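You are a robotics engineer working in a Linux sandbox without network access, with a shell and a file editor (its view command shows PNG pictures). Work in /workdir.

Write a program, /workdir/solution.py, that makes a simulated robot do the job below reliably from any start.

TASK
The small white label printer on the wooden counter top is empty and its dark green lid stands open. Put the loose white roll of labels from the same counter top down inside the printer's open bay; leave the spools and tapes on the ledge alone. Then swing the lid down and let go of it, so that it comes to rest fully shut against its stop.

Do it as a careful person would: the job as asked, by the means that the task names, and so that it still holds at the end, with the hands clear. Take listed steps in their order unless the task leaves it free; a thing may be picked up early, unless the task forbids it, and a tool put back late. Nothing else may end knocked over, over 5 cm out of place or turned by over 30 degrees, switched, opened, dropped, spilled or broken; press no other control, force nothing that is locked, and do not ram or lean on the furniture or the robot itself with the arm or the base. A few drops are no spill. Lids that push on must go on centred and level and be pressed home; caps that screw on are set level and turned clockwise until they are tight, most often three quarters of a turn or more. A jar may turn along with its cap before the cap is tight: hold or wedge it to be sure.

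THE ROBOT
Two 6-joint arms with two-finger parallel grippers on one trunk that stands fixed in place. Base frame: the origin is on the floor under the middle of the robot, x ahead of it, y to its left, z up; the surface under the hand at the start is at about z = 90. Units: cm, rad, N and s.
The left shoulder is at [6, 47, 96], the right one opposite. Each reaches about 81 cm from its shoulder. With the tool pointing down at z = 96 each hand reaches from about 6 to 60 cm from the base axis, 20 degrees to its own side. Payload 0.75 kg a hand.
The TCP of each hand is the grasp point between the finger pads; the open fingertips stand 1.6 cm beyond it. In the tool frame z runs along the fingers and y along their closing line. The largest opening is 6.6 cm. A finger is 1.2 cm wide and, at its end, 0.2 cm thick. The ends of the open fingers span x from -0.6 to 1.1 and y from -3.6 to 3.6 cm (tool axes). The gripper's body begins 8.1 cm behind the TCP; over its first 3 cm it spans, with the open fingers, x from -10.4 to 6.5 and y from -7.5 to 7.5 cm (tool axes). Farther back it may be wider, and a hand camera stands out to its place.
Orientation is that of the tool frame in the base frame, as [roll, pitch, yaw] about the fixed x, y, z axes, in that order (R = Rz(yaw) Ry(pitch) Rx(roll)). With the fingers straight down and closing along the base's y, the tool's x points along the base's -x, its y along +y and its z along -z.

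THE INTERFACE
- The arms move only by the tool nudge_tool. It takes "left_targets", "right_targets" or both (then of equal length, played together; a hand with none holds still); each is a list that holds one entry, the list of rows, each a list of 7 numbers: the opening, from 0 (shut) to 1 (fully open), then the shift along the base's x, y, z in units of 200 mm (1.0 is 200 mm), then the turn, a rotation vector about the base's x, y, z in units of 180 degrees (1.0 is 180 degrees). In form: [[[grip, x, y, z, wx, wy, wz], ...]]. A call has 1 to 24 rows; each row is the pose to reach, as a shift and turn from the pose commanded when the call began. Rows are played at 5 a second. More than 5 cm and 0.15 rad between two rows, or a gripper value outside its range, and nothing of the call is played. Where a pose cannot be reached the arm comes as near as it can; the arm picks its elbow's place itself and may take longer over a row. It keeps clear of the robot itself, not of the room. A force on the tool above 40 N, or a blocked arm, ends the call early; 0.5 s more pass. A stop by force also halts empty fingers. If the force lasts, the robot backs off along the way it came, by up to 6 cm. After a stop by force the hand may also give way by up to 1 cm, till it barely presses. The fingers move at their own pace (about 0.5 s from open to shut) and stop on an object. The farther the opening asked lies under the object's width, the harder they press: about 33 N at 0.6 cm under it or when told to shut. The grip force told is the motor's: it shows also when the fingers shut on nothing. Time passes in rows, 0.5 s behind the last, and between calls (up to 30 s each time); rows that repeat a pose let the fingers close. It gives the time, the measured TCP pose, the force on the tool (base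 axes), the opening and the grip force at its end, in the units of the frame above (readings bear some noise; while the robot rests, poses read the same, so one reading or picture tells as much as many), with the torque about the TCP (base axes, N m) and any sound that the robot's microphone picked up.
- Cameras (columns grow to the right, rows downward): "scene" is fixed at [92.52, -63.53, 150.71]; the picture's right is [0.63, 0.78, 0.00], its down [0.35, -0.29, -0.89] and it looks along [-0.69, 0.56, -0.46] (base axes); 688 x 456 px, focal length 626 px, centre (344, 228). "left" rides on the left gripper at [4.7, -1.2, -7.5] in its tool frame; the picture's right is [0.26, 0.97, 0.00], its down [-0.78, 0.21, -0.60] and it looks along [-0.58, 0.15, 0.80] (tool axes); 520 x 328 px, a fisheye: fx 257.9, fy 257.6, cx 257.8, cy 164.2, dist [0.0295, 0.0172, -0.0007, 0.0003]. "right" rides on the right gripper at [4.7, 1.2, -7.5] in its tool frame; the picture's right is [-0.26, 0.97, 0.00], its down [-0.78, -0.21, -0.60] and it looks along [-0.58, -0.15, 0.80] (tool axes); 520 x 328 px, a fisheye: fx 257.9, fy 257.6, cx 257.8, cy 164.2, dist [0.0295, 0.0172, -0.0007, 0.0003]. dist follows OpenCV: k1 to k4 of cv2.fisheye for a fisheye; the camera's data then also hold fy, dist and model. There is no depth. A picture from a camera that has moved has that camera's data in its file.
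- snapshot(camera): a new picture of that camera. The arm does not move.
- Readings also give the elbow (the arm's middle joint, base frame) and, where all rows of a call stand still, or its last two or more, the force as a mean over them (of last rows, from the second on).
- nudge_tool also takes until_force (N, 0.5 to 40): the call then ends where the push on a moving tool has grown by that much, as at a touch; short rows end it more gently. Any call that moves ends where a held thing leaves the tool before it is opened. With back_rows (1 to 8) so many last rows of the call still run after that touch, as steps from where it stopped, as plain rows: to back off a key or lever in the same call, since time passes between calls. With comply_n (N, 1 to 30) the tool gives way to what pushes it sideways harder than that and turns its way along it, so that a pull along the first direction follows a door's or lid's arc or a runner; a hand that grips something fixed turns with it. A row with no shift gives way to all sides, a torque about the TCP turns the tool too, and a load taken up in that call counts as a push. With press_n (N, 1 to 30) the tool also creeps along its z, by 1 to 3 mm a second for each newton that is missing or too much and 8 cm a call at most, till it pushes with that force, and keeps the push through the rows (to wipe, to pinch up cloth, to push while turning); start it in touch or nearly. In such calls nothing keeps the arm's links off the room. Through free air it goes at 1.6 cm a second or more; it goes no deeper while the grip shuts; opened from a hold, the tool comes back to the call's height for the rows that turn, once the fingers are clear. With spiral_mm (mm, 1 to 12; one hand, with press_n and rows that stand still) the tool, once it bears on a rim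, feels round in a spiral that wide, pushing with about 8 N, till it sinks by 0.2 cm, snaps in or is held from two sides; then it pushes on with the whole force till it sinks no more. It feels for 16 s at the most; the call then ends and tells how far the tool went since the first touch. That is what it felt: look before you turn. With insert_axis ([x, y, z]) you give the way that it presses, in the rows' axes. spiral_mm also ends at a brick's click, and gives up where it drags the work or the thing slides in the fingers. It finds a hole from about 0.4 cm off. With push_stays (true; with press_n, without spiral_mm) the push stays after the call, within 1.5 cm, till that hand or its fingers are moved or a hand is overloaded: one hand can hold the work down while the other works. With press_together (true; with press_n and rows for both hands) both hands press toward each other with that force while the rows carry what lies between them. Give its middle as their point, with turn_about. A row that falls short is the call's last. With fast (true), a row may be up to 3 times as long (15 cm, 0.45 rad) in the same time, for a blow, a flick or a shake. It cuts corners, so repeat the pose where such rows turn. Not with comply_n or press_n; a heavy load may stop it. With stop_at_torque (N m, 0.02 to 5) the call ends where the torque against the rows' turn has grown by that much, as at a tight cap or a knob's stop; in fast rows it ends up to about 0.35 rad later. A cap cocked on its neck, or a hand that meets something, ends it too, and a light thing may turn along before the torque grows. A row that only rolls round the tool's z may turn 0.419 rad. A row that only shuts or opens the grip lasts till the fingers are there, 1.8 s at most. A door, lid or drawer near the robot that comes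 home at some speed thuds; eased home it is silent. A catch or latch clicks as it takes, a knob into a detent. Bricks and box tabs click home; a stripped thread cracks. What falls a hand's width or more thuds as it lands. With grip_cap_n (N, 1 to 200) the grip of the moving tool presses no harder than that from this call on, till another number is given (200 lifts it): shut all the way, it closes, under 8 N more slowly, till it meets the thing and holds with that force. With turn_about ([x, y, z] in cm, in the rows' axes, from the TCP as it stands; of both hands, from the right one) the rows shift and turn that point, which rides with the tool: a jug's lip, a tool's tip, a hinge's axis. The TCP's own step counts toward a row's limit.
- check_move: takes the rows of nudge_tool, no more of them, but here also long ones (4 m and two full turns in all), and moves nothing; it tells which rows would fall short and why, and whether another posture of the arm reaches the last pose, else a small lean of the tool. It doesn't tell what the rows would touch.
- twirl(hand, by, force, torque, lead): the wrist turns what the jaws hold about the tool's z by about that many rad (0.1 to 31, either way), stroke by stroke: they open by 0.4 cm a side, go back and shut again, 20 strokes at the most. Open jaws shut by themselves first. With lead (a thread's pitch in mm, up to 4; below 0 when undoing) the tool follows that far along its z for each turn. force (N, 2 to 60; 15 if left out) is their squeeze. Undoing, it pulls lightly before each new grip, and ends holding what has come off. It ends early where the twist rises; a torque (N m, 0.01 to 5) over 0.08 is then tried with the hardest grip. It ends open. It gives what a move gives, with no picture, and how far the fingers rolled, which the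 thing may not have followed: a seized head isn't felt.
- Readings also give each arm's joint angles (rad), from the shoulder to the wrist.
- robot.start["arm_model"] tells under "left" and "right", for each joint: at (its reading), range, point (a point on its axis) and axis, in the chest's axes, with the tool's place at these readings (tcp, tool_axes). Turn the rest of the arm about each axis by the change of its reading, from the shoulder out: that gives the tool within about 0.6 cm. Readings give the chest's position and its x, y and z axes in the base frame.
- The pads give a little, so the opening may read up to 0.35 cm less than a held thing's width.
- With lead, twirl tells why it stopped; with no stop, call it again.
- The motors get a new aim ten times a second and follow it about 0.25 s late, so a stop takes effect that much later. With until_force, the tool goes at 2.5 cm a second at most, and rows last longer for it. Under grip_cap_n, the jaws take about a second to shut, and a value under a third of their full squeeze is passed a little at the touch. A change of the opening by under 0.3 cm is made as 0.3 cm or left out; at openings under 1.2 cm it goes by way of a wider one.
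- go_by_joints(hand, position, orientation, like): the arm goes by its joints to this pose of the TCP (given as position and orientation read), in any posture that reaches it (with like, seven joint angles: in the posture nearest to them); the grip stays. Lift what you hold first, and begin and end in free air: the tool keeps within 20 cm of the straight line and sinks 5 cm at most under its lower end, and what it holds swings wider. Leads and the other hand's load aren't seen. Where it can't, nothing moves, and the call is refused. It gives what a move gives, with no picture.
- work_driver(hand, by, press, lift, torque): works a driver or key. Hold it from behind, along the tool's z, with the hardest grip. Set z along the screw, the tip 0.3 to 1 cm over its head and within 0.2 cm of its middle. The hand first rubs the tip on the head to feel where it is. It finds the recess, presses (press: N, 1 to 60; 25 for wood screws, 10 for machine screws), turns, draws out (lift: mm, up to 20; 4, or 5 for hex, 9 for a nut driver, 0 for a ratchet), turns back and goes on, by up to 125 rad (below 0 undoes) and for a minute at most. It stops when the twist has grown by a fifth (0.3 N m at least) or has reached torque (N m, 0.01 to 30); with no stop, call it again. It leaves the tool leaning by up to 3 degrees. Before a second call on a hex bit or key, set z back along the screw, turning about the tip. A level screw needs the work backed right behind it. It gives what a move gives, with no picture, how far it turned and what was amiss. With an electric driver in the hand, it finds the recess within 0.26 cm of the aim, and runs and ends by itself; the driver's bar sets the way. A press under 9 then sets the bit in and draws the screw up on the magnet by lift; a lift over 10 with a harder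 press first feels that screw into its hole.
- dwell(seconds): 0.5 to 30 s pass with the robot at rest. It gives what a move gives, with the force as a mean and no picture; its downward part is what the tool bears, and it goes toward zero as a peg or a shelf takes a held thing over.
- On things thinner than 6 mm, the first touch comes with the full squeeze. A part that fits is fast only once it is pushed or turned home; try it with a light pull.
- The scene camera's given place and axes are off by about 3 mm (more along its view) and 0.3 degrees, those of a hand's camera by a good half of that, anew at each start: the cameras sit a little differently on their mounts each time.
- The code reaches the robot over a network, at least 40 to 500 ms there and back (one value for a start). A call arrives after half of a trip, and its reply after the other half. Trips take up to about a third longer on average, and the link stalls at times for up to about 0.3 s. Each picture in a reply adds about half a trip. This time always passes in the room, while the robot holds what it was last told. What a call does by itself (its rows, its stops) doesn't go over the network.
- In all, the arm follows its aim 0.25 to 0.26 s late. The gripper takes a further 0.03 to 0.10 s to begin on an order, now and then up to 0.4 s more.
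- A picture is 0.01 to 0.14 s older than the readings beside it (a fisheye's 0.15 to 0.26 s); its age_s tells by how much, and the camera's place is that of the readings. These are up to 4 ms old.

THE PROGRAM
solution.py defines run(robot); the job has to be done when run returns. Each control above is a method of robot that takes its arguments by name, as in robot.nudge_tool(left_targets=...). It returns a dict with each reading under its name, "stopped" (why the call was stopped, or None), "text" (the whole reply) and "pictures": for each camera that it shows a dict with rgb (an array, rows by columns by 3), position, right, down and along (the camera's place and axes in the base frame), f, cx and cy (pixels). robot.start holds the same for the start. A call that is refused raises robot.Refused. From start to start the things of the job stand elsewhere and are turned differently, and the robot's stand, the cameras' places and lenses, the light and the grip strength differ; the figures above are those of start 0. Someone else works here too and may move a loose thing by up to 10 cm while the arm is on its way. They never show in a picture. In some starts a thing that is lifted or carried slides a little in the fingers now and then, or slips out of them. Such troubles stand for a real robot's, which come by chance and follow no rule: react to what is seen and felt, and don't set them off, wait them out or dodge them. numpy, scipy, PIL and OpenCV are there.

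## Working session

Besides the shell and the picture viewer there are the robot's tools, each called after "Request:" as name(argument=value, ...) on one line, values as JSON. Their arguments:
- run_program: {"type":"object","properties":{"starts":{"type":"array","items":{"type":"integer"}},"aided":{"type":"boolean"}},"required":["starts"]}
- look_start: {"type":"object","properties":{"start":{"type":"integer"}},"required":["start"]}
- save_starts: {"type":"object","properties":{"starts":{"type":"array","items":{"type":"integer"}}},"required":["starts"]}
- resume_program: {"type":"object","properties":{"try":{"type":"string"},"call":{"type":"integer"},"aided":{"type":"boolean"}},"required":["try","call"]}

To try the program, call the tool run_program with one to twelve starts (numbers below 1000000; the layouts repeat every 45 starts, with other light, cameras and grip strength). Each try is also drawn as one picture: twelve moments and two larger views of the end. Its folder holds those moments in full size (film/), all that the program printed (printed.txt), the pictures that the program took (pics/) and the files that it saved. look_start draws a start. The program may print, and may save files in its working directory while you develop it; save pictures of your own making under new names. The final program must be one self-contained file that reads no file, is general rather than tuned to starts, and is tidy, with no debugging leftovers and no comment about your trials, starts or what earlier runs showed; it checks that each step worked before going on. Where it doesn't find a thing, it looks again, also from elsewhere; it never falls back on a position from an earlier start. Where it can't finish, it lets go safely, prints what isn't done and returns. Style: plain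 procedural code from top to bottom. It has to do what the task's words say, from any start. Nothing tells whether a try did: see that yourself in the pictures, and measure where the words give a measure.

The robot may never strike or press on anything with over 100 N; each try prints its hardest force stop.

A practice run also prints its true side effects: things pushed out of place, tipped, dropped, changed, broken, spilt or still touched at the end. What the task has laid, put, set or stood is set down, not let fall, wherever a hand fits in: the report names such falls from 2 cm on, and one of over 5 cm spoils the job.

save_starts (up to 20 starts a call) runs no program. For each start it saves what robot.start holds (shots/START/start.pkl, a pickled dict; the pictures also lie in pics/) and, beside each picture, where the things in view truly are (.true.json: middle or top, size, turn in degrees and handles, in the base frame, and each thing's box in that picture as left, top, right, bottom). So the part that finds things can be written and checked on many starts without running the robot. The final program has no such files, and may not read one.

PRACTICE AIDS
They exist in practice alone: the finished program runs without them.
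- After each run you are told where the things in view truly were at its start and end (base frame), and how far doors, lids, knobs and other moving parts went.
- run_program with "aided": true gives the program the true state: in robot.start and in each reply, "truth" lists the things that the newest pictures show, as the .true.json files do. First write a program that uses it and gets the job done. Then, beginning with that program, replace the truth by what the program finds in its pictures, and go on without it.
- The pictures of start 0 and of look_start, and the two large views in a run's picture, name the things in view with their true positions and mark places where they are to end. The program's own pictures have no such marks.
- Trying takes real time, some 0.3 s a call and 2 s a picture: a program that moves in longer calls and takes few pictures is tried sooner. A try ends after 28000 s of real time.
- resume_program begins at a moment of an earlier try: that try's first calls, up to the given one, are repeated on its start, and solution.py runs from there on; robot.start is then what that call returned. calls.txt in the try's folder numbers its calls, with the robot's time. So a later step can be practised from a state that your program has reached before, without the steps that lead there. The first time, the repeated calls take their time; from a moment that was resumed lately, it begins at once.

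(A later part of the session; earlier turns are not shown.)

View /workdir/m0.png

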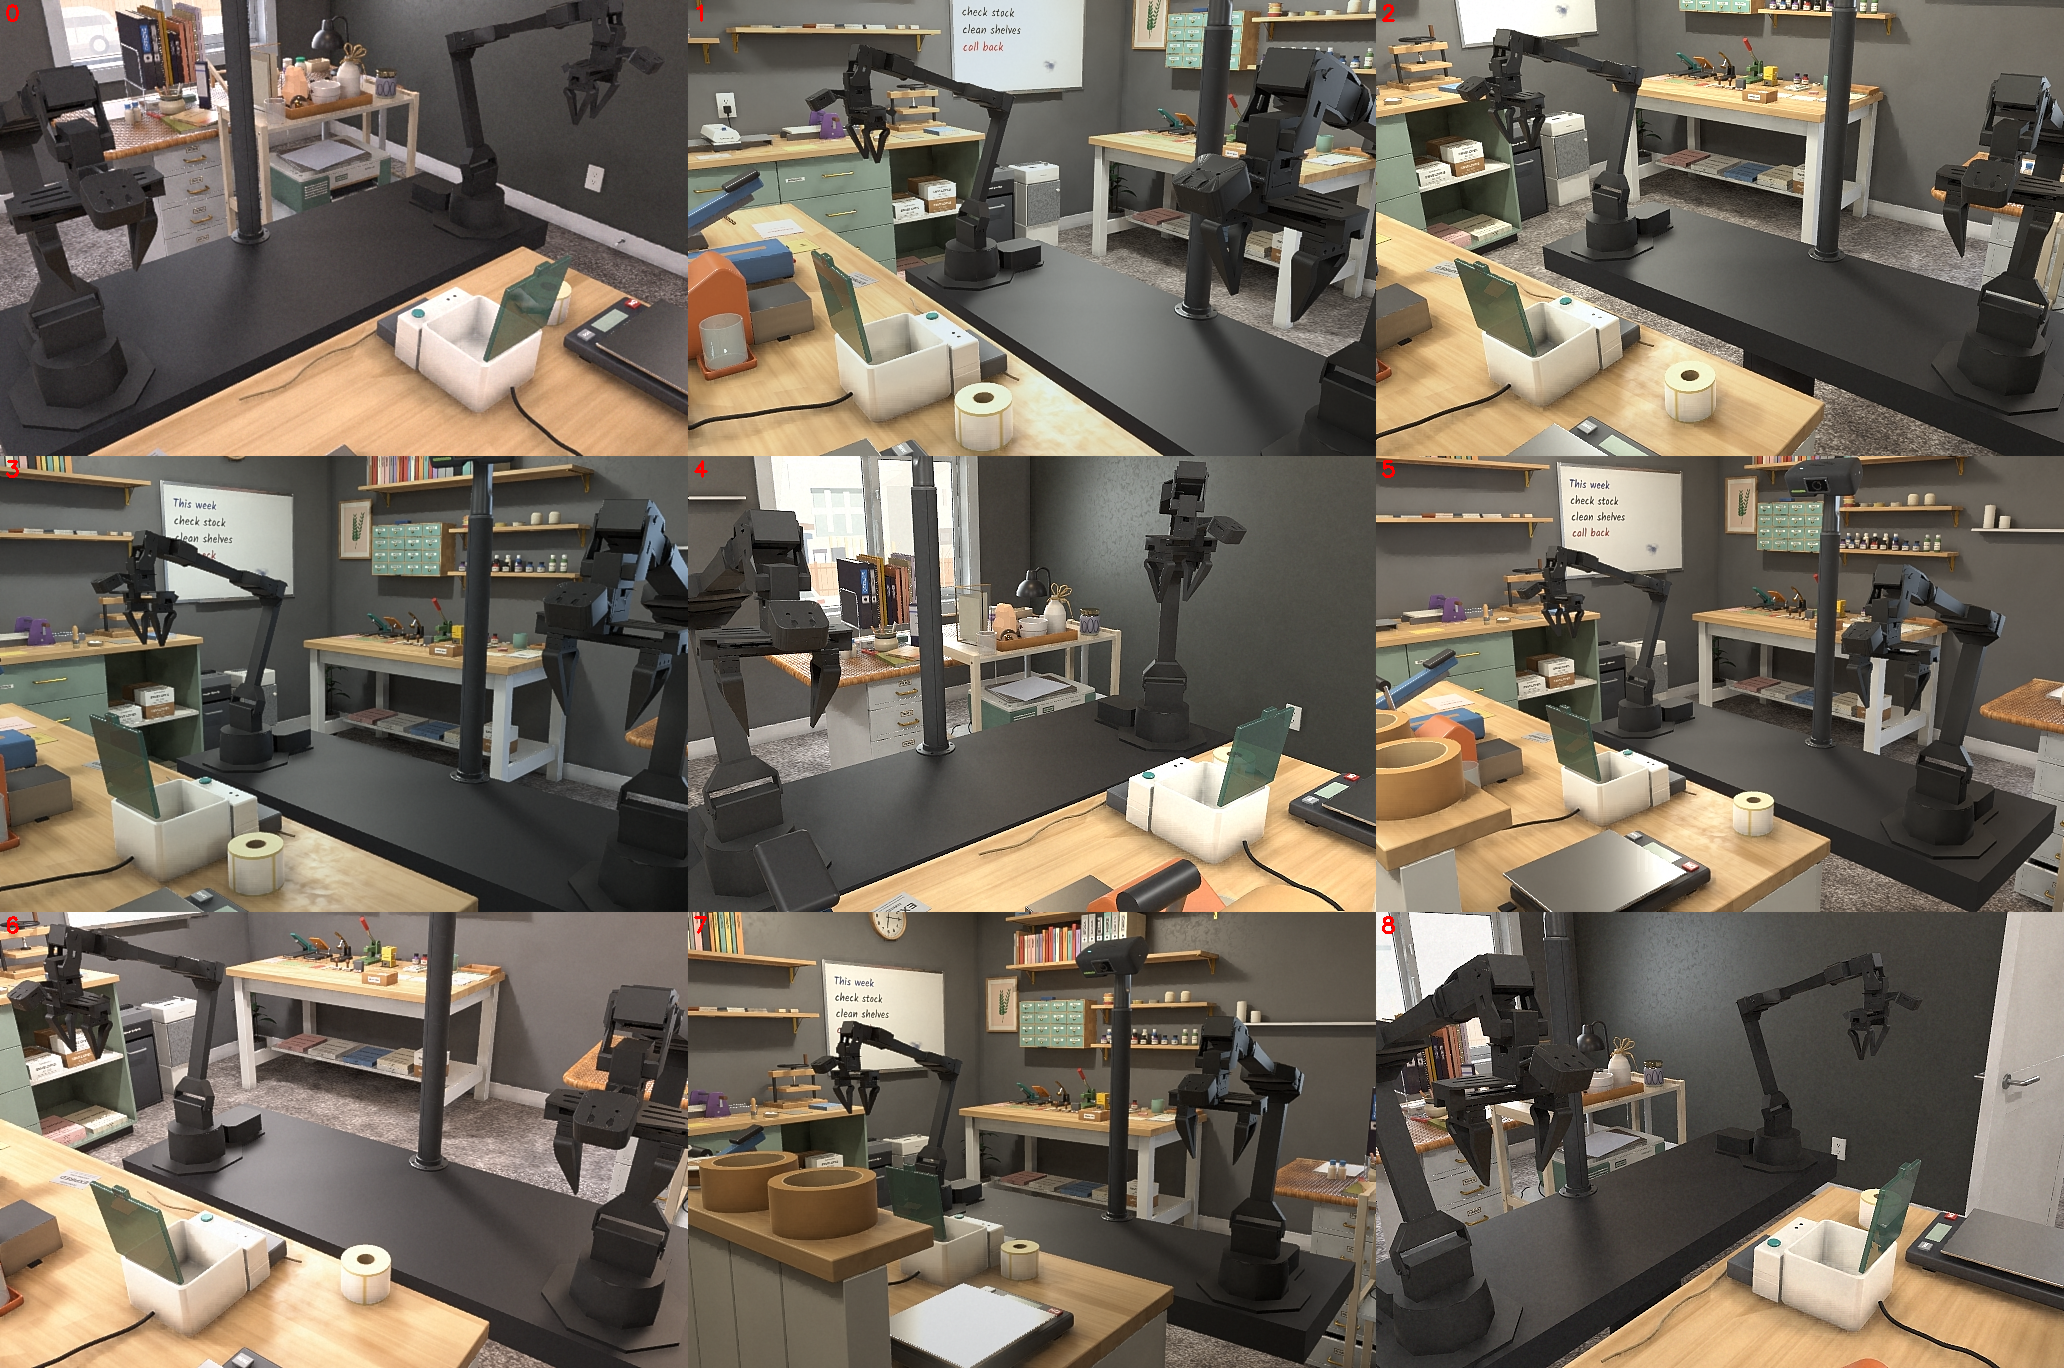

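View /workdir/m1.png

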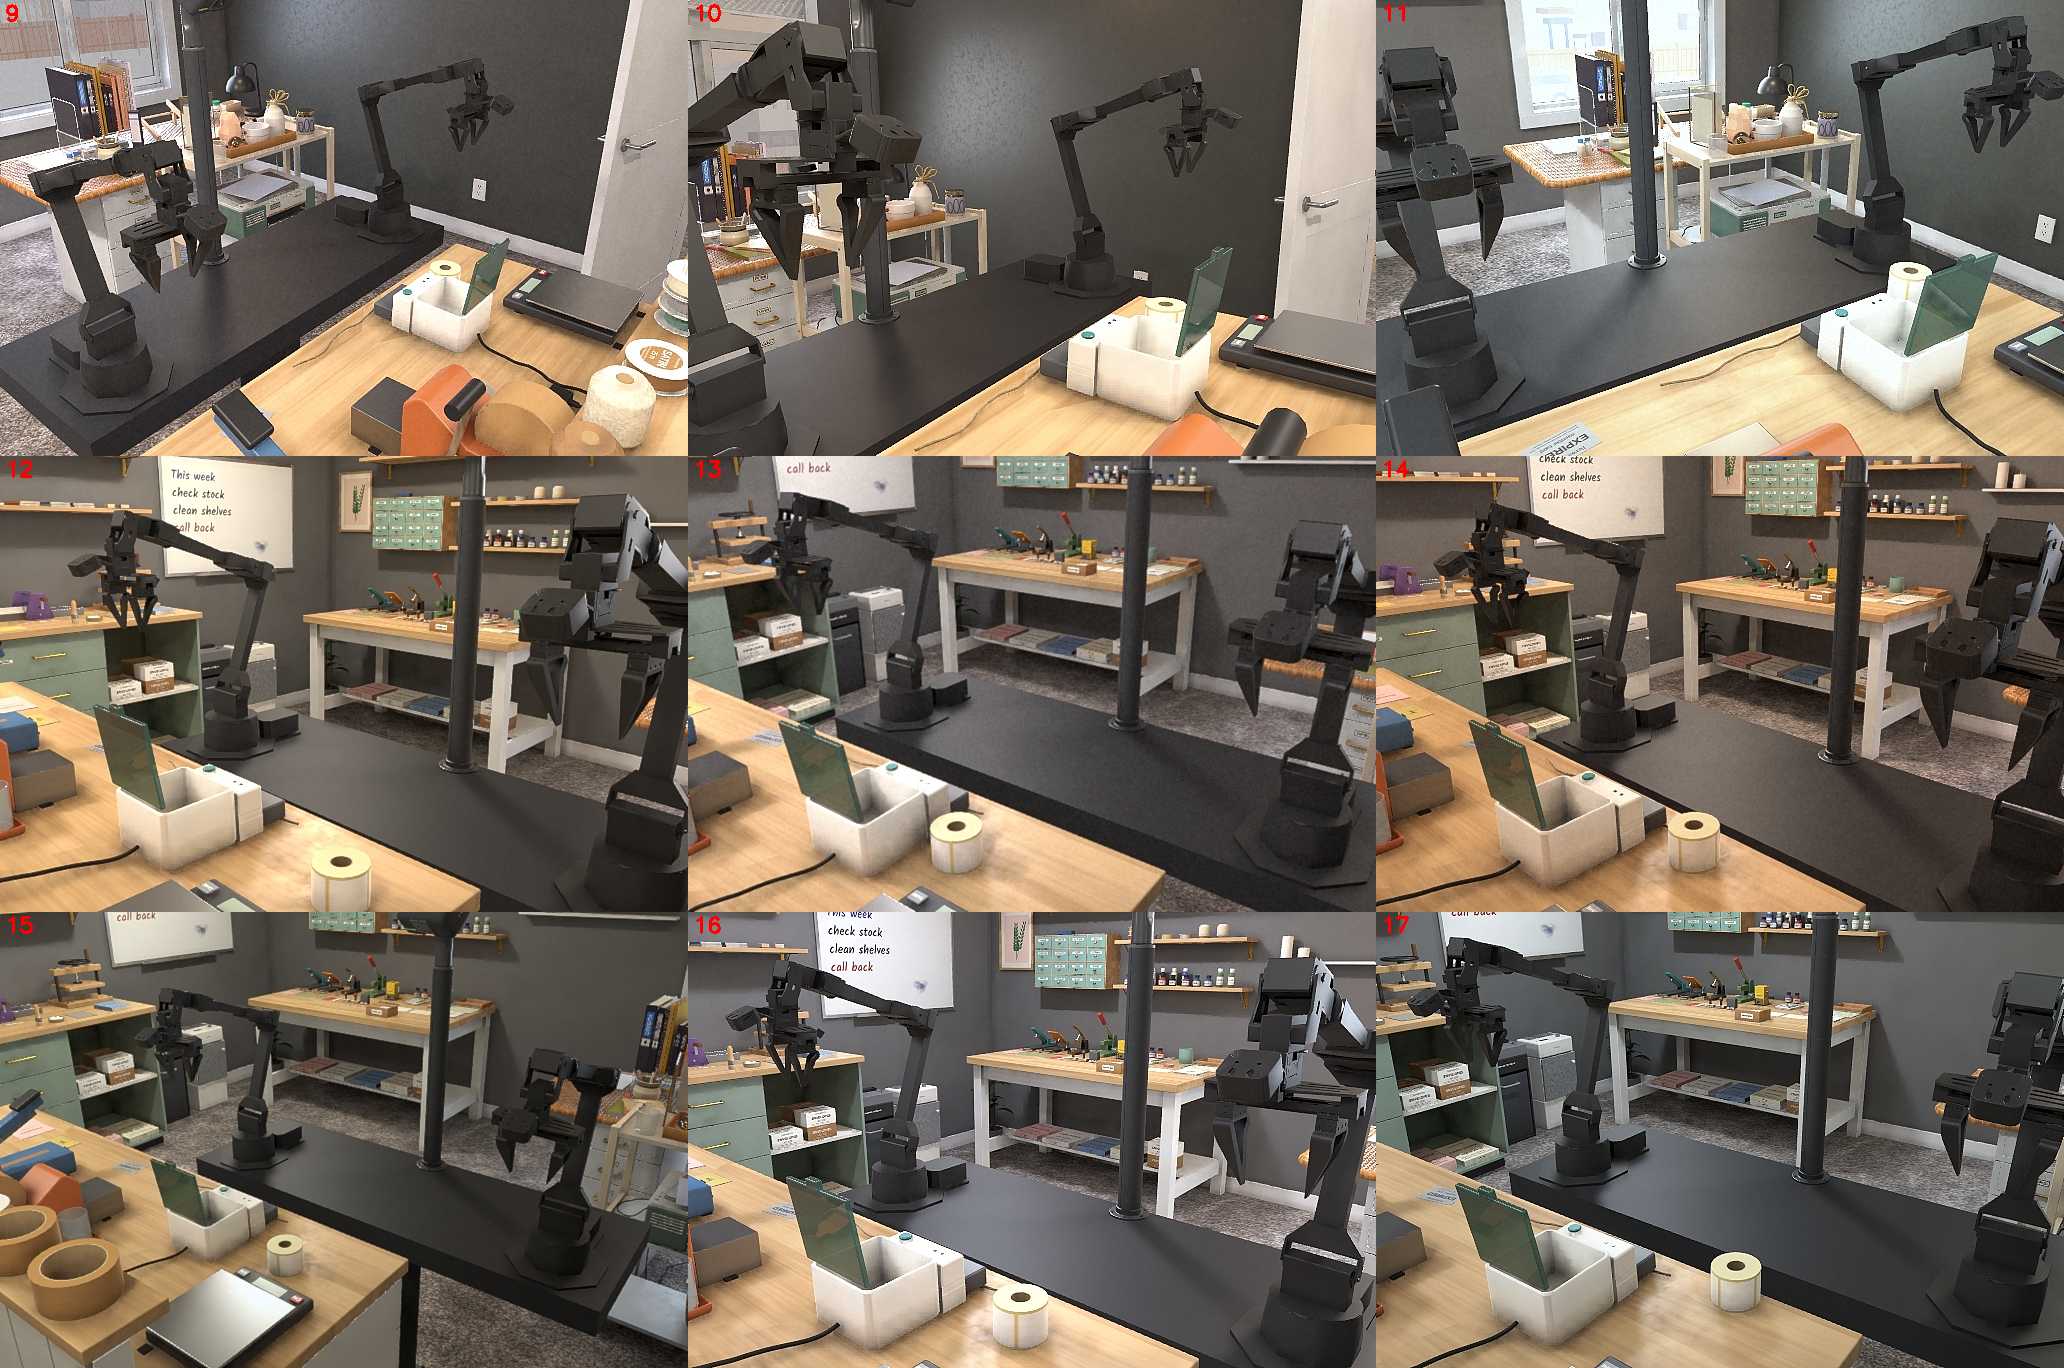

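```bash
cd /workdir; python3 -c "
import pickle,cv2,numpy as np
def g(s,box,k=4):
    im=pickle.load(open(f'shots/{s}/start.pkl','rb'))['pictures']['scene']['rgb'][:,:,::-1]
    return cv2.resize(im[box[1]:box[1]+220,box[0]:box[0]+250],None,fx=k,fy=k,interpolation=cv2.INTER_CUBIC)
cv2.imwrite('z.png',np.hstack([g(0,(360,220)),g(1,(100,236))]))
"
```

```text
(no output)
```

View /workdir/z.png

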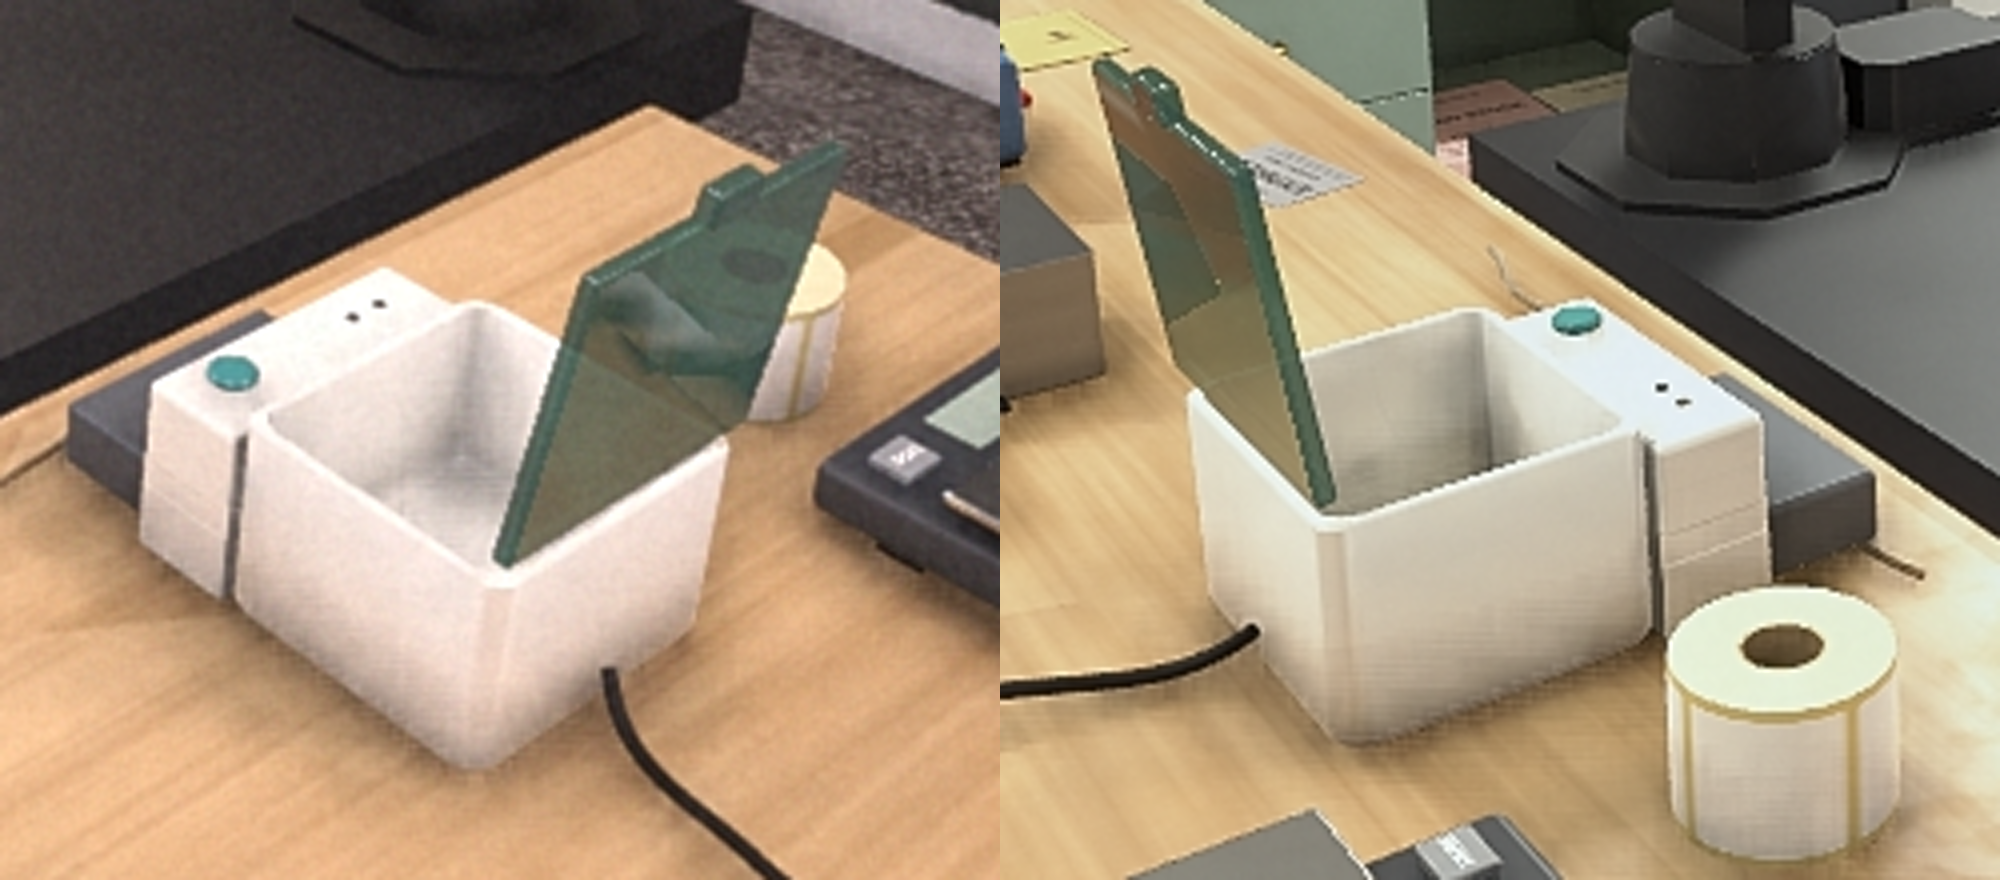

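```bash
cd /workdir; mkdir -p dev; cat > dev/base.py <<'E'
import numpy as np, cv2, pickle
from scipy.spatial.transform import Rotation as Rot
np.set_printoptions(precision=2, suppress=True, linewidth=160)
SH={'left':np.array([6,47,96.]),'right':np.array([6,-47,96.])}
class S: pass
def init(robot):
    S.robot=robot; S.r=robot.start; S.grip={h:min(1,robot.start[h+'_gripper_width']/6.6) for h in SH}; S.log=[]; S.truth={}
    note(robot.start)
def note(r):
    S.r=r
    for t in (r.get('truth') or []):
        if isinstance(t,dict): S.truth[t['name']]=t
    return r
def pose(h):
    return np.array(S.r[h+'_position']),Rot.from_euler('xyz',S.r[h+'_orientation']).as_matrix()
def toolR(az,tilt,spin):
    # az: heading of lean; tilt: fingers point outward by this; spin: about tool z
    R0=np.diag([-1,1,-1.])
    return Rot.from_euler('z',az).as_matrix()@Rot.from_euler('y',-tilt).as_matrix()@R0@Rot.from_euler('z',spin).as_matrix()
def move(h,p,R=None,grip=None,step=3.0,astep=0.13,hold=0,**kw):
    p0,R0=pose(h)
    if R is None: R=R0
    if grip is not None: S.grip[h]=grip
    d=np.asarray(p,float)-p0; w=Rot.from_matrix(R@R0.T).as_rotvec()
    n=int(max(1,np.ceil(np.linalg.norm(d)/step),np.ceil(np.linalg.norm(w)/astep)))
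    k=0
    while k<n:
        m=min(22,n-k)
        rows=[[S.grip[h],*(d*(i+1)/n/20),*(w*(i+1)/n/np.pi)] for i in range(m)]
        k+=m
        if k==n: rows+=[rows[-1]]*hold
        r=note(S.robot.nudge_tool(**{h+'_targets':[[list(map(float,x)) for x in rows]]},**kw))
        if r['stopped']: print('STOP',r['stopped']); break
    q,Q=pose(h)
    print(f"t={r['time']:.1f}",h,'at',q,'err',q-p,'aerr',np.degrees(Rot.from_matrix(Q@R.T).as_rotvec()),'F',r[h+'_wrist_force'],'w',r[h+'_gripper_width'],r[h+'_finger_force'])
    return r
def snap(c,tag=''):
    r=S.robot.snapshot(camera=c)
    for t in (r.get('truth') or []):
        if isinstance(t,dict): S.truth[t['name']]=t
    S.log.append(dict(tag=tag,cam=c,pic=r['pictures'][c],r={k:v for k,v in S.r.items() if k!='pictures'},truth=r.get('truth')))
    pickle.dump(S.log,open('log.pkl','wb'))
    return r
E
cat > dev/e1.py <<'E'
def run(robot):
    init(robot)
    print(type(robot.start['truth']), str(robot.start['truth'])[:300])
    c=np.array(S.truth['label roll']['centre'])
    az=np.arctan2(c[1]-47,c[0]-6)
    R=toolR(az,0,0)
    r=move('left',[c[0]-3,c[1]+2,108],R)
    print(r['text']); print(r.keys(), r['pictures'].keys())
    move('left',[c[0]-3,c[1]+2,108],R)
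    r=snap('left'); print(r.keys()); print(r['text'])
    snap('scene')
    move('left',[c[0],c[1],100],R,grip=0.5)
    move('left',[c[0],c[1],100],R)
    snap('left');snap('scene')
    move('left',[c[0],c[1],100],R,grip=0)
    snap('left')
    move('left',[30,10,110],toolR(0,0,0),grip=0.5)
    move('right',[30,-14,112],toolR(np.pi/2,0.9,0))
    snap('right')
    move('left',[30,10,110],toolR(0,0,np.pi/2),grip=0.5)
    snap('right');snap('scene')
    move('left',[30,10,110],toolR(0,0,np.pi/2),grip=0)
    snap('right')
    print(robot.check_move(left_targets=[[[0,2,0,0,0,0,0]]])['text'])
E
cat dev/base.py dev/e1.py > solution.py
```

```text
(no output)
```

Request:
run_program(starts=[0], aided=true)

```text
start 0: the program ran to its end; ended at 18 s after 19 calls; force stops 0; side effects: none; picture: runs/004_start0/film.png
truly, at the start (base frame, cm): label roll middle [45.2, 18.0, 92.7], turned 162.0 degrees; label roll bay top [48.2, -3.0, 91.3], turned -90.0 degrees; label printer lid middle [55.0, -3.0, 105.4], turned to 97.9 degrees (shut 0.0, open 100.0); expired card middle [36.0, -49.0, 90.0], turned -78.0 degrees; impulse sealer power switch middle [45.5, -62.0, 92.5], slid to -0.0 (shut 0.0, open 1.4); sealer arm middle [61.3, -64.0, 105.3], turned to -0.0 degrees (shut 0.0, open 24.0); scale on button middle [55.0, 27.8, 93.1], slid to -0.0 (shut 0.0, open 0.2); length of twine middle [31.8, -13.9, 90.2]; impulse sealer middle [62.0, -64.0, 95.5], turned -90.0 degrees; card sleeve middle [42.8, -79.0, 90.1], turned -87.0 degrees; tape lever middle [72.0, -43.3, 107.0], turned to -0.0 degrees (shut 0.0, open 65.0); label button middle [39.8, -7.1, 98.1], slid to -0.0 (shut 0.0, open 0.2)
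truly, at the end (base frame, cm): label roll middle [45.2, 18.0, 92.7], turned 162.0 degrees; label printer lid middle [55.0, -3.0, 105.4], turned to 97.9 degrees (shut 0.0, open 100.0); label button middle [39.8, -7.1, 98.1], slid to -0.0 (shut 0.0, open 0.2); length of twine middle [31.8, -13.9, 90.2]; label printer middle [43.3, -3.0, 94.4], turned -90.0 degrees; scale tare button middle [55.0, 14.2, 93.1], slid to -0.0 (shut 0.0, open 0.2); scale on button middle [55.0, 27.8, 93.1], slid to -0.0 (shut 0.0, open 0.2); top card drawer middle [50.2, 7.5, 78.3], slid to 0.0 (shut 0.0, open 39.0); postal scale middle [65.6, 21.0, 91.4], turned -90.0 degrees; expired card middle [36.0, -49.0, 90.0], turned -78.0 degrees; scale pan middle [67.5, 21.0, 94.4], slid to 0.01 (shut 0.0, open 1.3); water pot middle [66.0, -25.6, 93.9], turned 90.0 degrees; label printer cord middle [69.1, -7.4, 92.0]
truly, parts that move: label printer lid turns from 0 (shut) to 100 (open) degrees: 97.9 at the start, 97.9 to 97.9 on the way, 97.9 at the end; impulse sealer power switch slides from 0 (shut) to 14 (open) mm: -0 at the start, -0 to -0 on the way, -0 at the end; sealer arm turns from 0 (shut) to 24 (open) degrees: -0 at the start, -0 to -0 on the way, -0 at the end; scale on button slides from 0 (shut) to 2 (open) mm: -0 at the start, -0 to -0 on the way, -0 at the end; tape lever turns from 0 (shut) to 65 (open) degrees: -0 at the start, -0 to -0 on the way, -0 at the end; label button slides from 0 (shut) to 2 (open) mm: -0 at the start, -0 to -0 on the way, -0 at the end; scale tare button slides from 0 (shut) to 2 (open) mm: -0 at the start, -0 to -0 on the way, -0 at the end; scale pan slides from 0 (shut) to 13 (open) mm: 0.1 at the start, 0.1 to 0.1 on the way, 0.1 at the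 end
0.29 107.58] err [-0.1   0.29 -0.42] aerr [0.06 0.24 0.59] F [-17.4, 11.9, -11.5] w 6.6 0.1
time: 2.8
left_position: [42.1, 20.29, 107.58]
left_orientation: [-3.14, -0.004, 2.515]
left_wrist_force: [-17.4, 11.9, -11.5]
left_torque: [-0.21, -0.41, 0.04]
left_gripper_width: 6.6
left_finger_force: 0.1
left_joint angles: [0.637, 0.333, 0.0, 1.066, 0.002, 1.747, 0.009]
left_elbow: [18.42, 37.8, 122.4]
right_position: [30.02, -47.05, 115.83]
right_orientation: [-3.14, -0.007, -3.14]
right_wrist_force: [1.3, -0.5, 0.8]
right_torque: [-0.05, -0.02, 0.02]
right_gripper_width: 6.6
right_finger_force: 0.1
right_joint angles: [0.0, -0.337, 0.0, 1.585, -0.002, 1.901, -0.003]
right_elbow: [1.73, -47.0, 126.28]
left joints allow a turn about the tool's z of: [2.967, -2.967]
chest position: [-0.01, -0.01, 96.0]
chest axes: [[1.0, 0.0, 0.0], [0.0, 1.0, 0.0], [0.0, 0.0, 1.0]]
dict_keys(['stopped', 'text', 'time', 'left_position', 'left_orientation', 'left_wrist_force', 'left_torque', 'left_gripper_width', 'left_finger_force', 'left_joint angles', 'left_elbow', 'right_position', 'right_orientation', 'right_wrist_force', 'right_torque', 'right_gripper_width', 'right_finger_force', 'right_joint angles', 'right_elbow', "left joints allow a turn about the tool's z of", 'chest position', 'chest axes', 'truth', 'pictures']) dict_keys([])
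t=3.5 left at [ 42.23  19.87 108.04] err [ 0.03 -0.13  0.04] aerr [-0.07  0.05 -0.21] F [-16.0, 13.4, -11.6] w 6.6 0.1
dict_keys(['stopped', 'text', 'taken', 'truth', 'pictures'])
taken
t=5.0 left at [ 45.09  17.79 100.46] err [-0.11 -0.21  0.46] aerr [-0.31 -0.27 -0.73] F [4.2, -3.8, 7.4] w 3.29 0.1
t=5.8 left at [45.22 17.92 99.84] err [ 0.02 -0.08 -0.16] aerr [ 0.24 -0.32  0.02] F [-1.2, 0.5, 3.4] w 3.29 0.0
t=7.4 left at [45.3  18.03 99.82] err [ 0.1   0.03 -0.18] aerr [-0.02  0.01  0.42] F [3.5, -3.6, 4.2] w 0.0 25.7
t=9.6 left at [ 30.39   9.8  108.35] err [ 0.39 -0.2  -1.65] aerr [ 2.22  1.19 -0.63] F [-0.5, 2.3, -9.3] w 3.29 0.0
t=12.9 right at [ 29.78 -14.41 111.72] err [-0.22 -0.41 -0.28] aerr [-0.28  0.45 -0.36] F [-8.0, -7.2, -4.6] w 6.6 0.1
t=16.3 left at [ 29.75  10.09 110.58] err [-0.25  0.09  0.58] aerr [0.27 3.07 0.71] F [-7.0, 9.3, -12.7] w 3.29 0.0
t=17.9 left at [ 30.33   9.86 109.7 ] err [ 0.33 -0.14 -0.3 ] aerr [ 0.4   0.32 -0.1 ] F [13.8, -19.9, 11.5] w 0.0 26.1
left hand would fall short: row 1 (row 1: joint 5 at its end (1 is at the shoulder); short by 30.1 cm and 0.0 rad; no clear posture reaches the last pose from here)
```

```bash
cd /workdir; ls runs/004_start0 runs/004_start0/pics; head -c 1200 runs/004_start0/printed.txt; cat runs/004_start0/calls.txt | cut -c1-150 | head -30; cat > mp.py <<'E'
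import sys,glob,cv2,numpy as np
# usage: mp.py out scale cols files...
out=sys.argv[1];sc=float(sys.argv[2]);cols=int(sys.argv[3]);ims=[]
for f in sys.argv[4:]:
    im=cv2.imread(f); k=sc*520/im.shape[1]
    im=cv2.resize(im,None,fx=k,fy=k,interpolation=cv2.INTER_CUBIC if k>1 else cv2.INTER_AREA)
    cv2.putText(im,f.split('/')[1][:14]+' '+f.split('/')[-1],(5,16),0,0.5,(0,0,255),1);ims.append(im)
H=max(i.shape[0] for i in ims);W=max(i.shape[1] for i in ims)
ims=[cv2.copyMakeBorder(i,0,H-i.shape[0],0,W-i.shape[1],0) for i in ims]
while len(ims)%cols: ims.append(ims[0]*0)
cv2.imwrite(out,np.vstack([np.hstack(ims[i:i+cols]) for i in range(0,len(ims),cols)]))
E
python3 mp.py z.png 1.25 3 runs/004_start0/pics/*.png
```

```text
runs/004_start0:
calls.txt
film
film.png
log.pkl
pics
printed.txt
solution.py

runs/004_start0/pics:
000_left.json
000_left.png
000_right.json
000_right.png
000_scene.json
000_scene.png
003_left.json
003_left.png
004_scene.json
004_scene.png
007_left.json
007_left.png
008_scene.json
008_scene.png
010_left.json
010_left.png
014_right.json
014_right.png
016_right.json
016_right.png
017_scene.json
017_scene.png
019_right.json
019_right.png
<class 'list'> [{'name': 'label roll', 'centre': [45.2, 18.0, 92.7], 'size': [7.2, 7.2, 5.5], 'yaw': 162.0, 'tilt': 0, 'foot_top_z': [90.0, 95.5]}, {'name': 'label roll bay', 'top': [48.2, -3.0, 91.3], 'size': [11.4, 10.4], 'yaw': -90.0}, {'name': 'label printer lid', 'centre': [55.0, -3.0, 105.4], 'handles': [[56
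t=2.8 left at [ 42.1   20.29 107.58] err [-0.1   0.29 -0.42] aerr [0.06 0.24 0.59] F [-17.4, 11.9, -11.5] w 6.6 0.1
time: 2.8
left_position: [42.1, 20.29, 107.58]
left_orientation: [-3.14, -0.004, 2.515]
left_wrist_force: [-17.4, 11.9, -11.5]
left_torque: [-0.21, -0.41, 0.04]
left_gripper_width: 6.6
left_finger_force: 0.1
left_joint angles: [0.637, 0.333, 0.0, 1.066, 0.002, 1.747, 0.009]
left_elbow: [18.42, 37.8, 122.4]
right_position: [30.02, -47.05, 115.83]
right_orientation: [-3.14, -0.007, -3.14]
right_wrist_force: [1.3, -0.5, 0.8]
right_torque: [-0.05, -0.02, 0.02]
right_gripper_width: 6.6
right_finger_force: 0.1
right_joint angles: [0.0, -0.337, 0.0, 1.585, -0.002, 1.901, -0.003]
right_elbow: [1.73, -47.0, 126.28]
left joints allow a turn about the tool's z of: [2.967, -2.967]
chest position: [-0.01, -0.01, 96.0]
chest axes: [[1.0, 0.0, 0.0], [0.0, 1.0, 0.0], [0.0, 1 2.8 s nudge_tool
2 3.5 s nudge_tool
3 3.6 s snapshot
4 3.8 s snapshot
5 5.0 s nudge_tool
6 5.8 s nudge_tool
7 5.9 s snapshot
8 6.1 s snapshot
9 7.4 s nudge_tool
10 7.5 s snapshot
11 9.6 s nudge_tool
12 12.9 s nudge_tool
13 13.0 s snapshot
14 16.3 s nudge_tool
15 16.4 s snapshot
16 16.5 s snapshot
17 17.9 s nudge_tool
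18 17.9 s snapshot
19 18.1 s check_move
```

View /workdir/z.png

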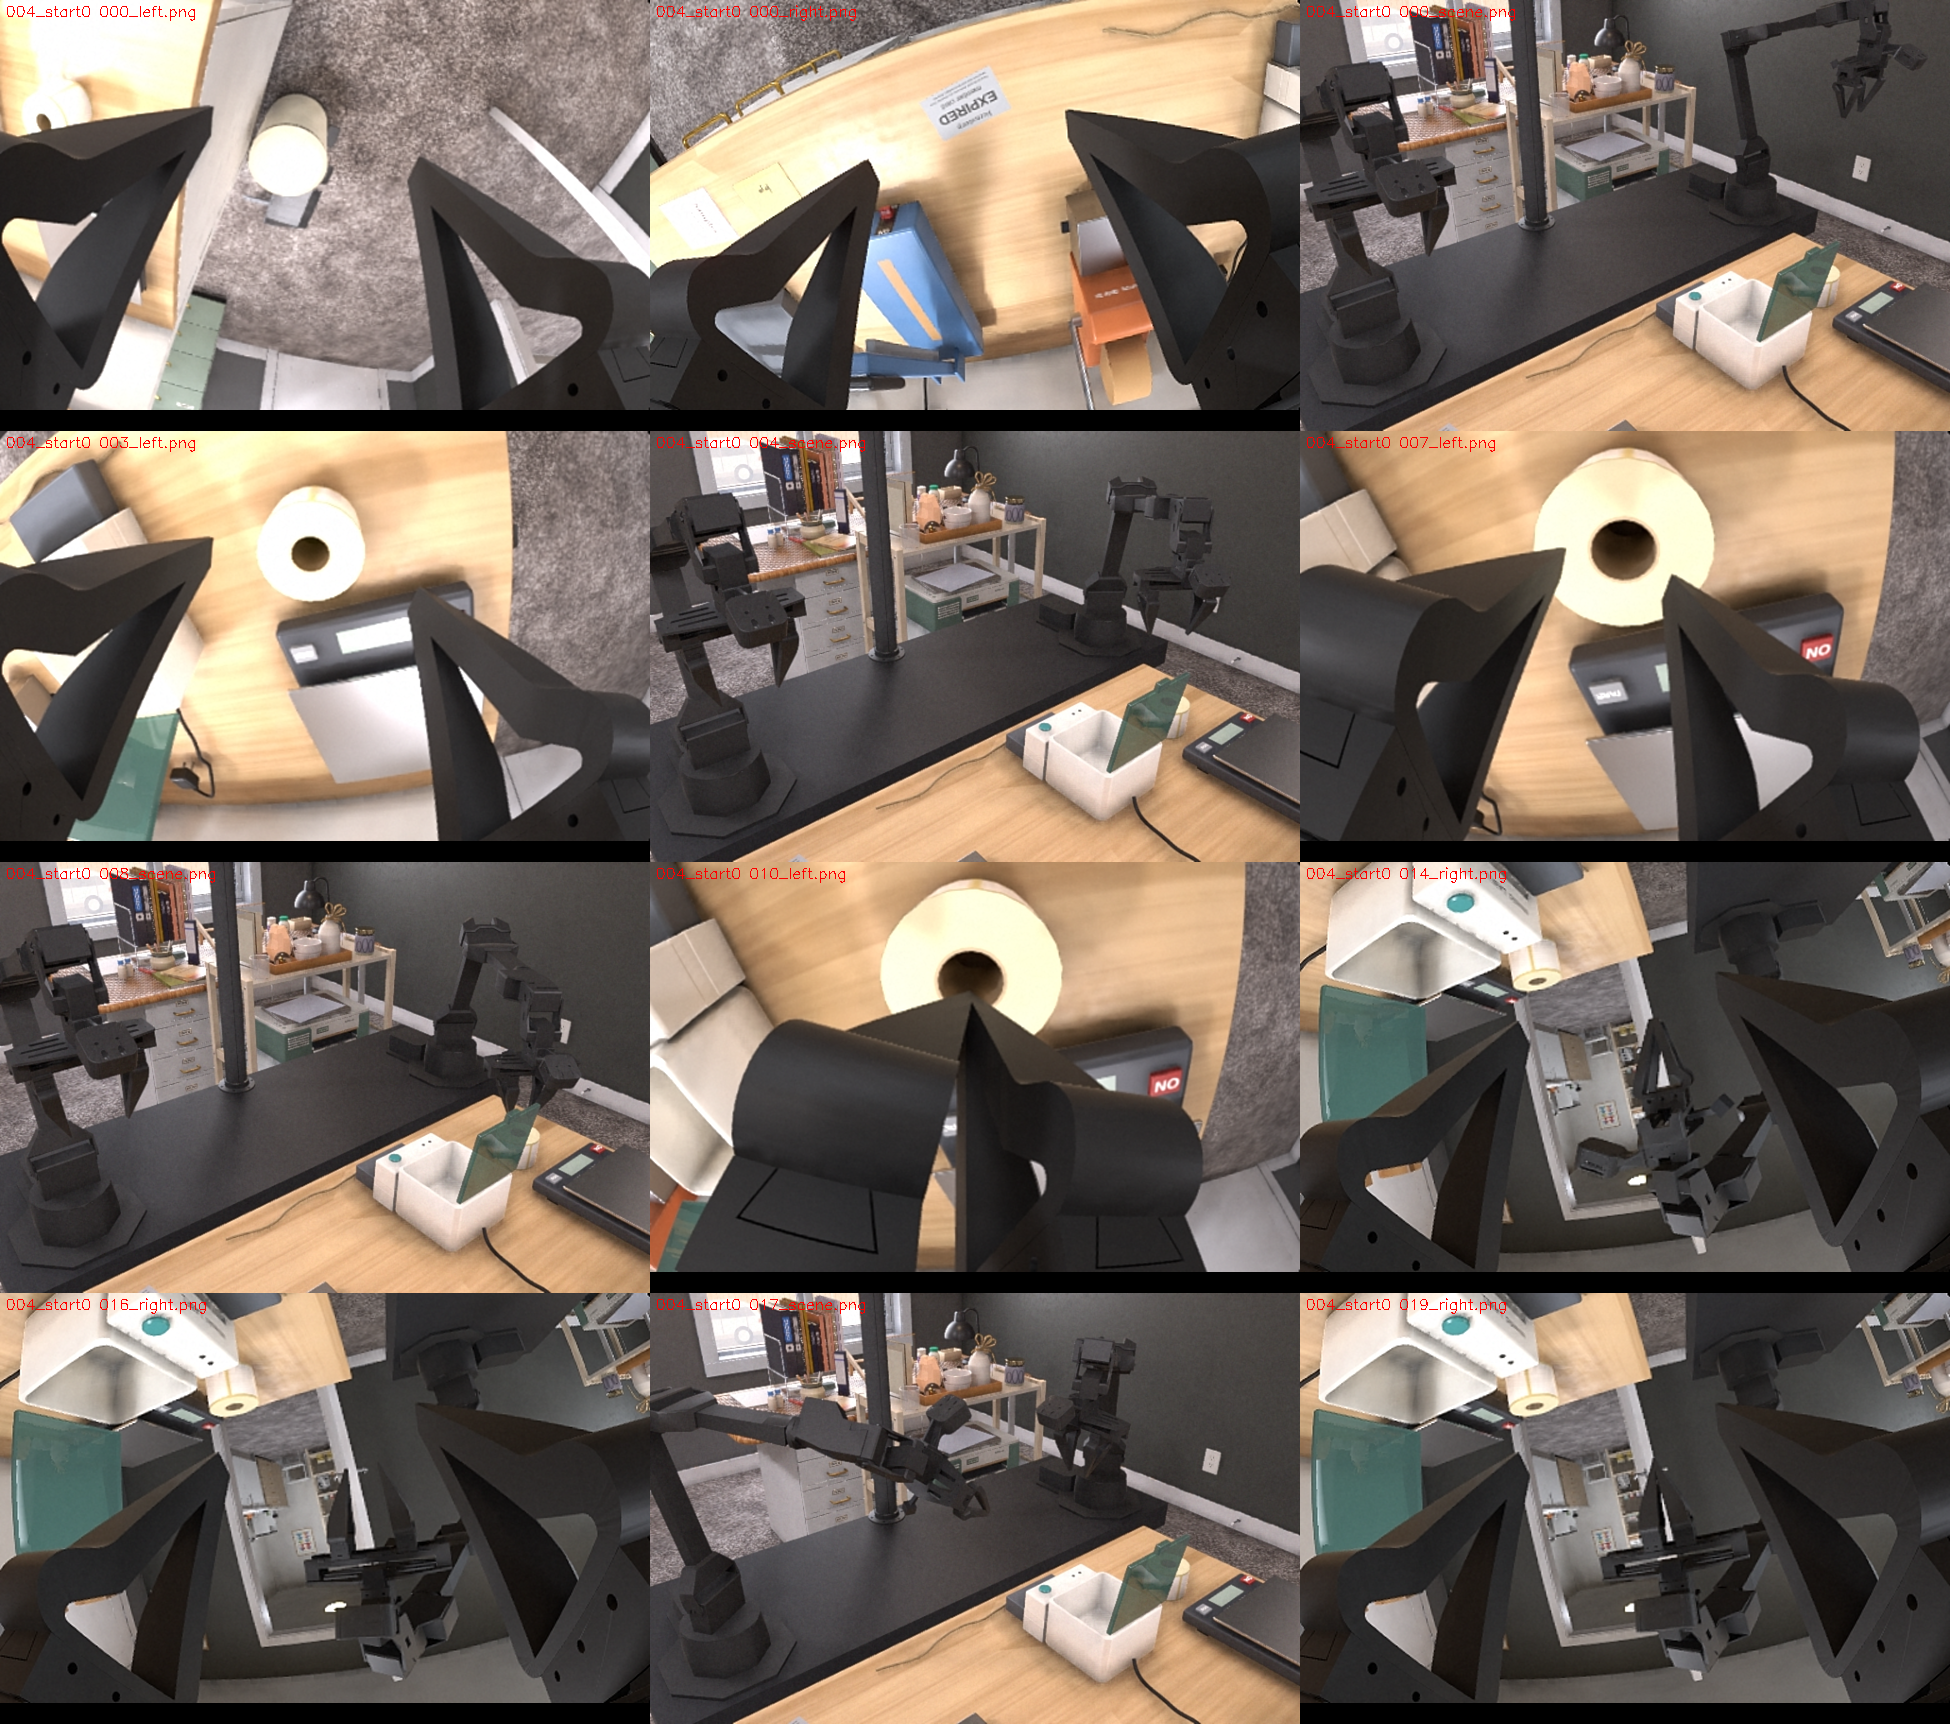

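```bash
cd /workdir; cat > geo.py <<'E'
import numpy as np, cv2, pickle
from scipy.spatial.transform import Rotation as Rot
np.set_printoptions(precision=2, suppress=True, linewidth=160)
def axes(p): return np.array([p['right'],p['down'],p['along']])
def projc(p,X):
    X=np.atleast_2d(X)
    if 'dist' in p and p['dist'] is not None:
        r=np.hypot(X[:,0],X[:,1])+1e-9; th=np.arctan2(r,X[:,2]); k=p['dist']
        td=th*(1+k[0]*th**2+k[1]*th**4+k[2]*th**6+k[3]*th**8)
        return np.c_[p['cx']+p['f']*td*X[:,0]/r,p['cy']+p['fy']*td*X[:,1]/r]
    return np.c_[p['cx']+p['f']*X[:,0]/X[:,2],p['cy']+p['f']*X[:,1]/X[:,2]]
def proj(p,X): return projc(p,(np.atleast_2d(X)-p['position'])@axes(p).T)
def rayc(p,uv):
    uv=np.atleast_2d(uv).astype(float)
    x=(uv[:,0]-p['cx'])/p['f'];y=(uv[:,1]-p['cy'])/p.get('fy',p['f'])
    if 'dist' in p and p['dist'] is not None:
        td=np.hypot(x,y)+1e-9; th=td.copy(); k=p['dist']
        for _ in range(15): th=td/(1+k[0]*th**2+k[1]*th**4+k[2]*th**6+k[3]*th**8)
        return np.c_[np.sin(th)*x/td,np.sin(th)*y/td,np.cos(th)]
    d=np.c_[x,y,np.ones(len(x))]; return d/np.linalg.norm(d,axis=1)[:,None]
def ray(p,uv): return rayc(p,uv)@axes(p)
def tpose(r,h): return np.array(r[h+'_position']),Rot.from_euler('xyz',r[h+'_orientation']).as_matrix()
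E
python3 -c "
from geo import *
L=pickle.load(open('runs/004_start0/log.pkl','rb'))
out=[]
for i,ax in ((5,0),(6,1),(8,1)):
    e=L[i];p=e['pic'];t,R=tpose(e['r'],'left')
    # rectify on tool plane
    s=40;a=np.arange(-12,12,1/s)[::2];z=np.arange(-14,4,1/s)[::2]
    A,Z=np.meshgrid(a,z);X=np.zeros(A.shape+(3,));X[...,ax]=A;X[...,2]=Z
    uv=proj(p,X.reshape(-1,3)@R.T+t).reshape(A.shape+(2,)).astype(np.float32)
    im=cv2.remap(p['rgb'][:,:,::-1],uv[...,0],uv[...,1],cv2.INTER_CUBIC)
    im=(255*np.clip(im/110.,0,1)**0.7).astype(np.uint8)
    im=cv2.resize(im,None,fx=1.4,fy=1.4)
    for k in range(0,24,2): cv2.line(im,(k*28,0),(k*28,1000),(0,0,255) if k==12 else (0,200,0),1)
    for k in range(0,18,2): cv2.line(im,(0,k*28),(1000,k*28),(0,0,255) if k==14 else (0,200,0),1)
    out.append(im)
cv2.imwrite('z.png',np.hstack(out))
for e in L:
    if e['cam']=='left':
        p=e['pic'];t,R=tpose(e['r'],'left');print(R.T@(p['position']-t),(axes(p)@R).round(4).tolist())
"

```

```text
[ 4.76 -1.33 -7.58] [[0.2568, 0.9664, 0.0008], [-0.7761, 0.2067, -0.5958], [-0.576, 0.1524, 0.8032]]
[ 4.75 -1.31 -7.59] [[0.2566, 0.9665, 0.0013], [-0.7762, 0.2069, -0.5957], [-0.576, 0.1519, 0.8032]]
[ 4.77 -1.33 -7.57] [[0.2554, 0.9669, 0.0012], [-0.776, 0.2056, -0.5963], [-0.5767, 0.1514, 0.8027]]
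```

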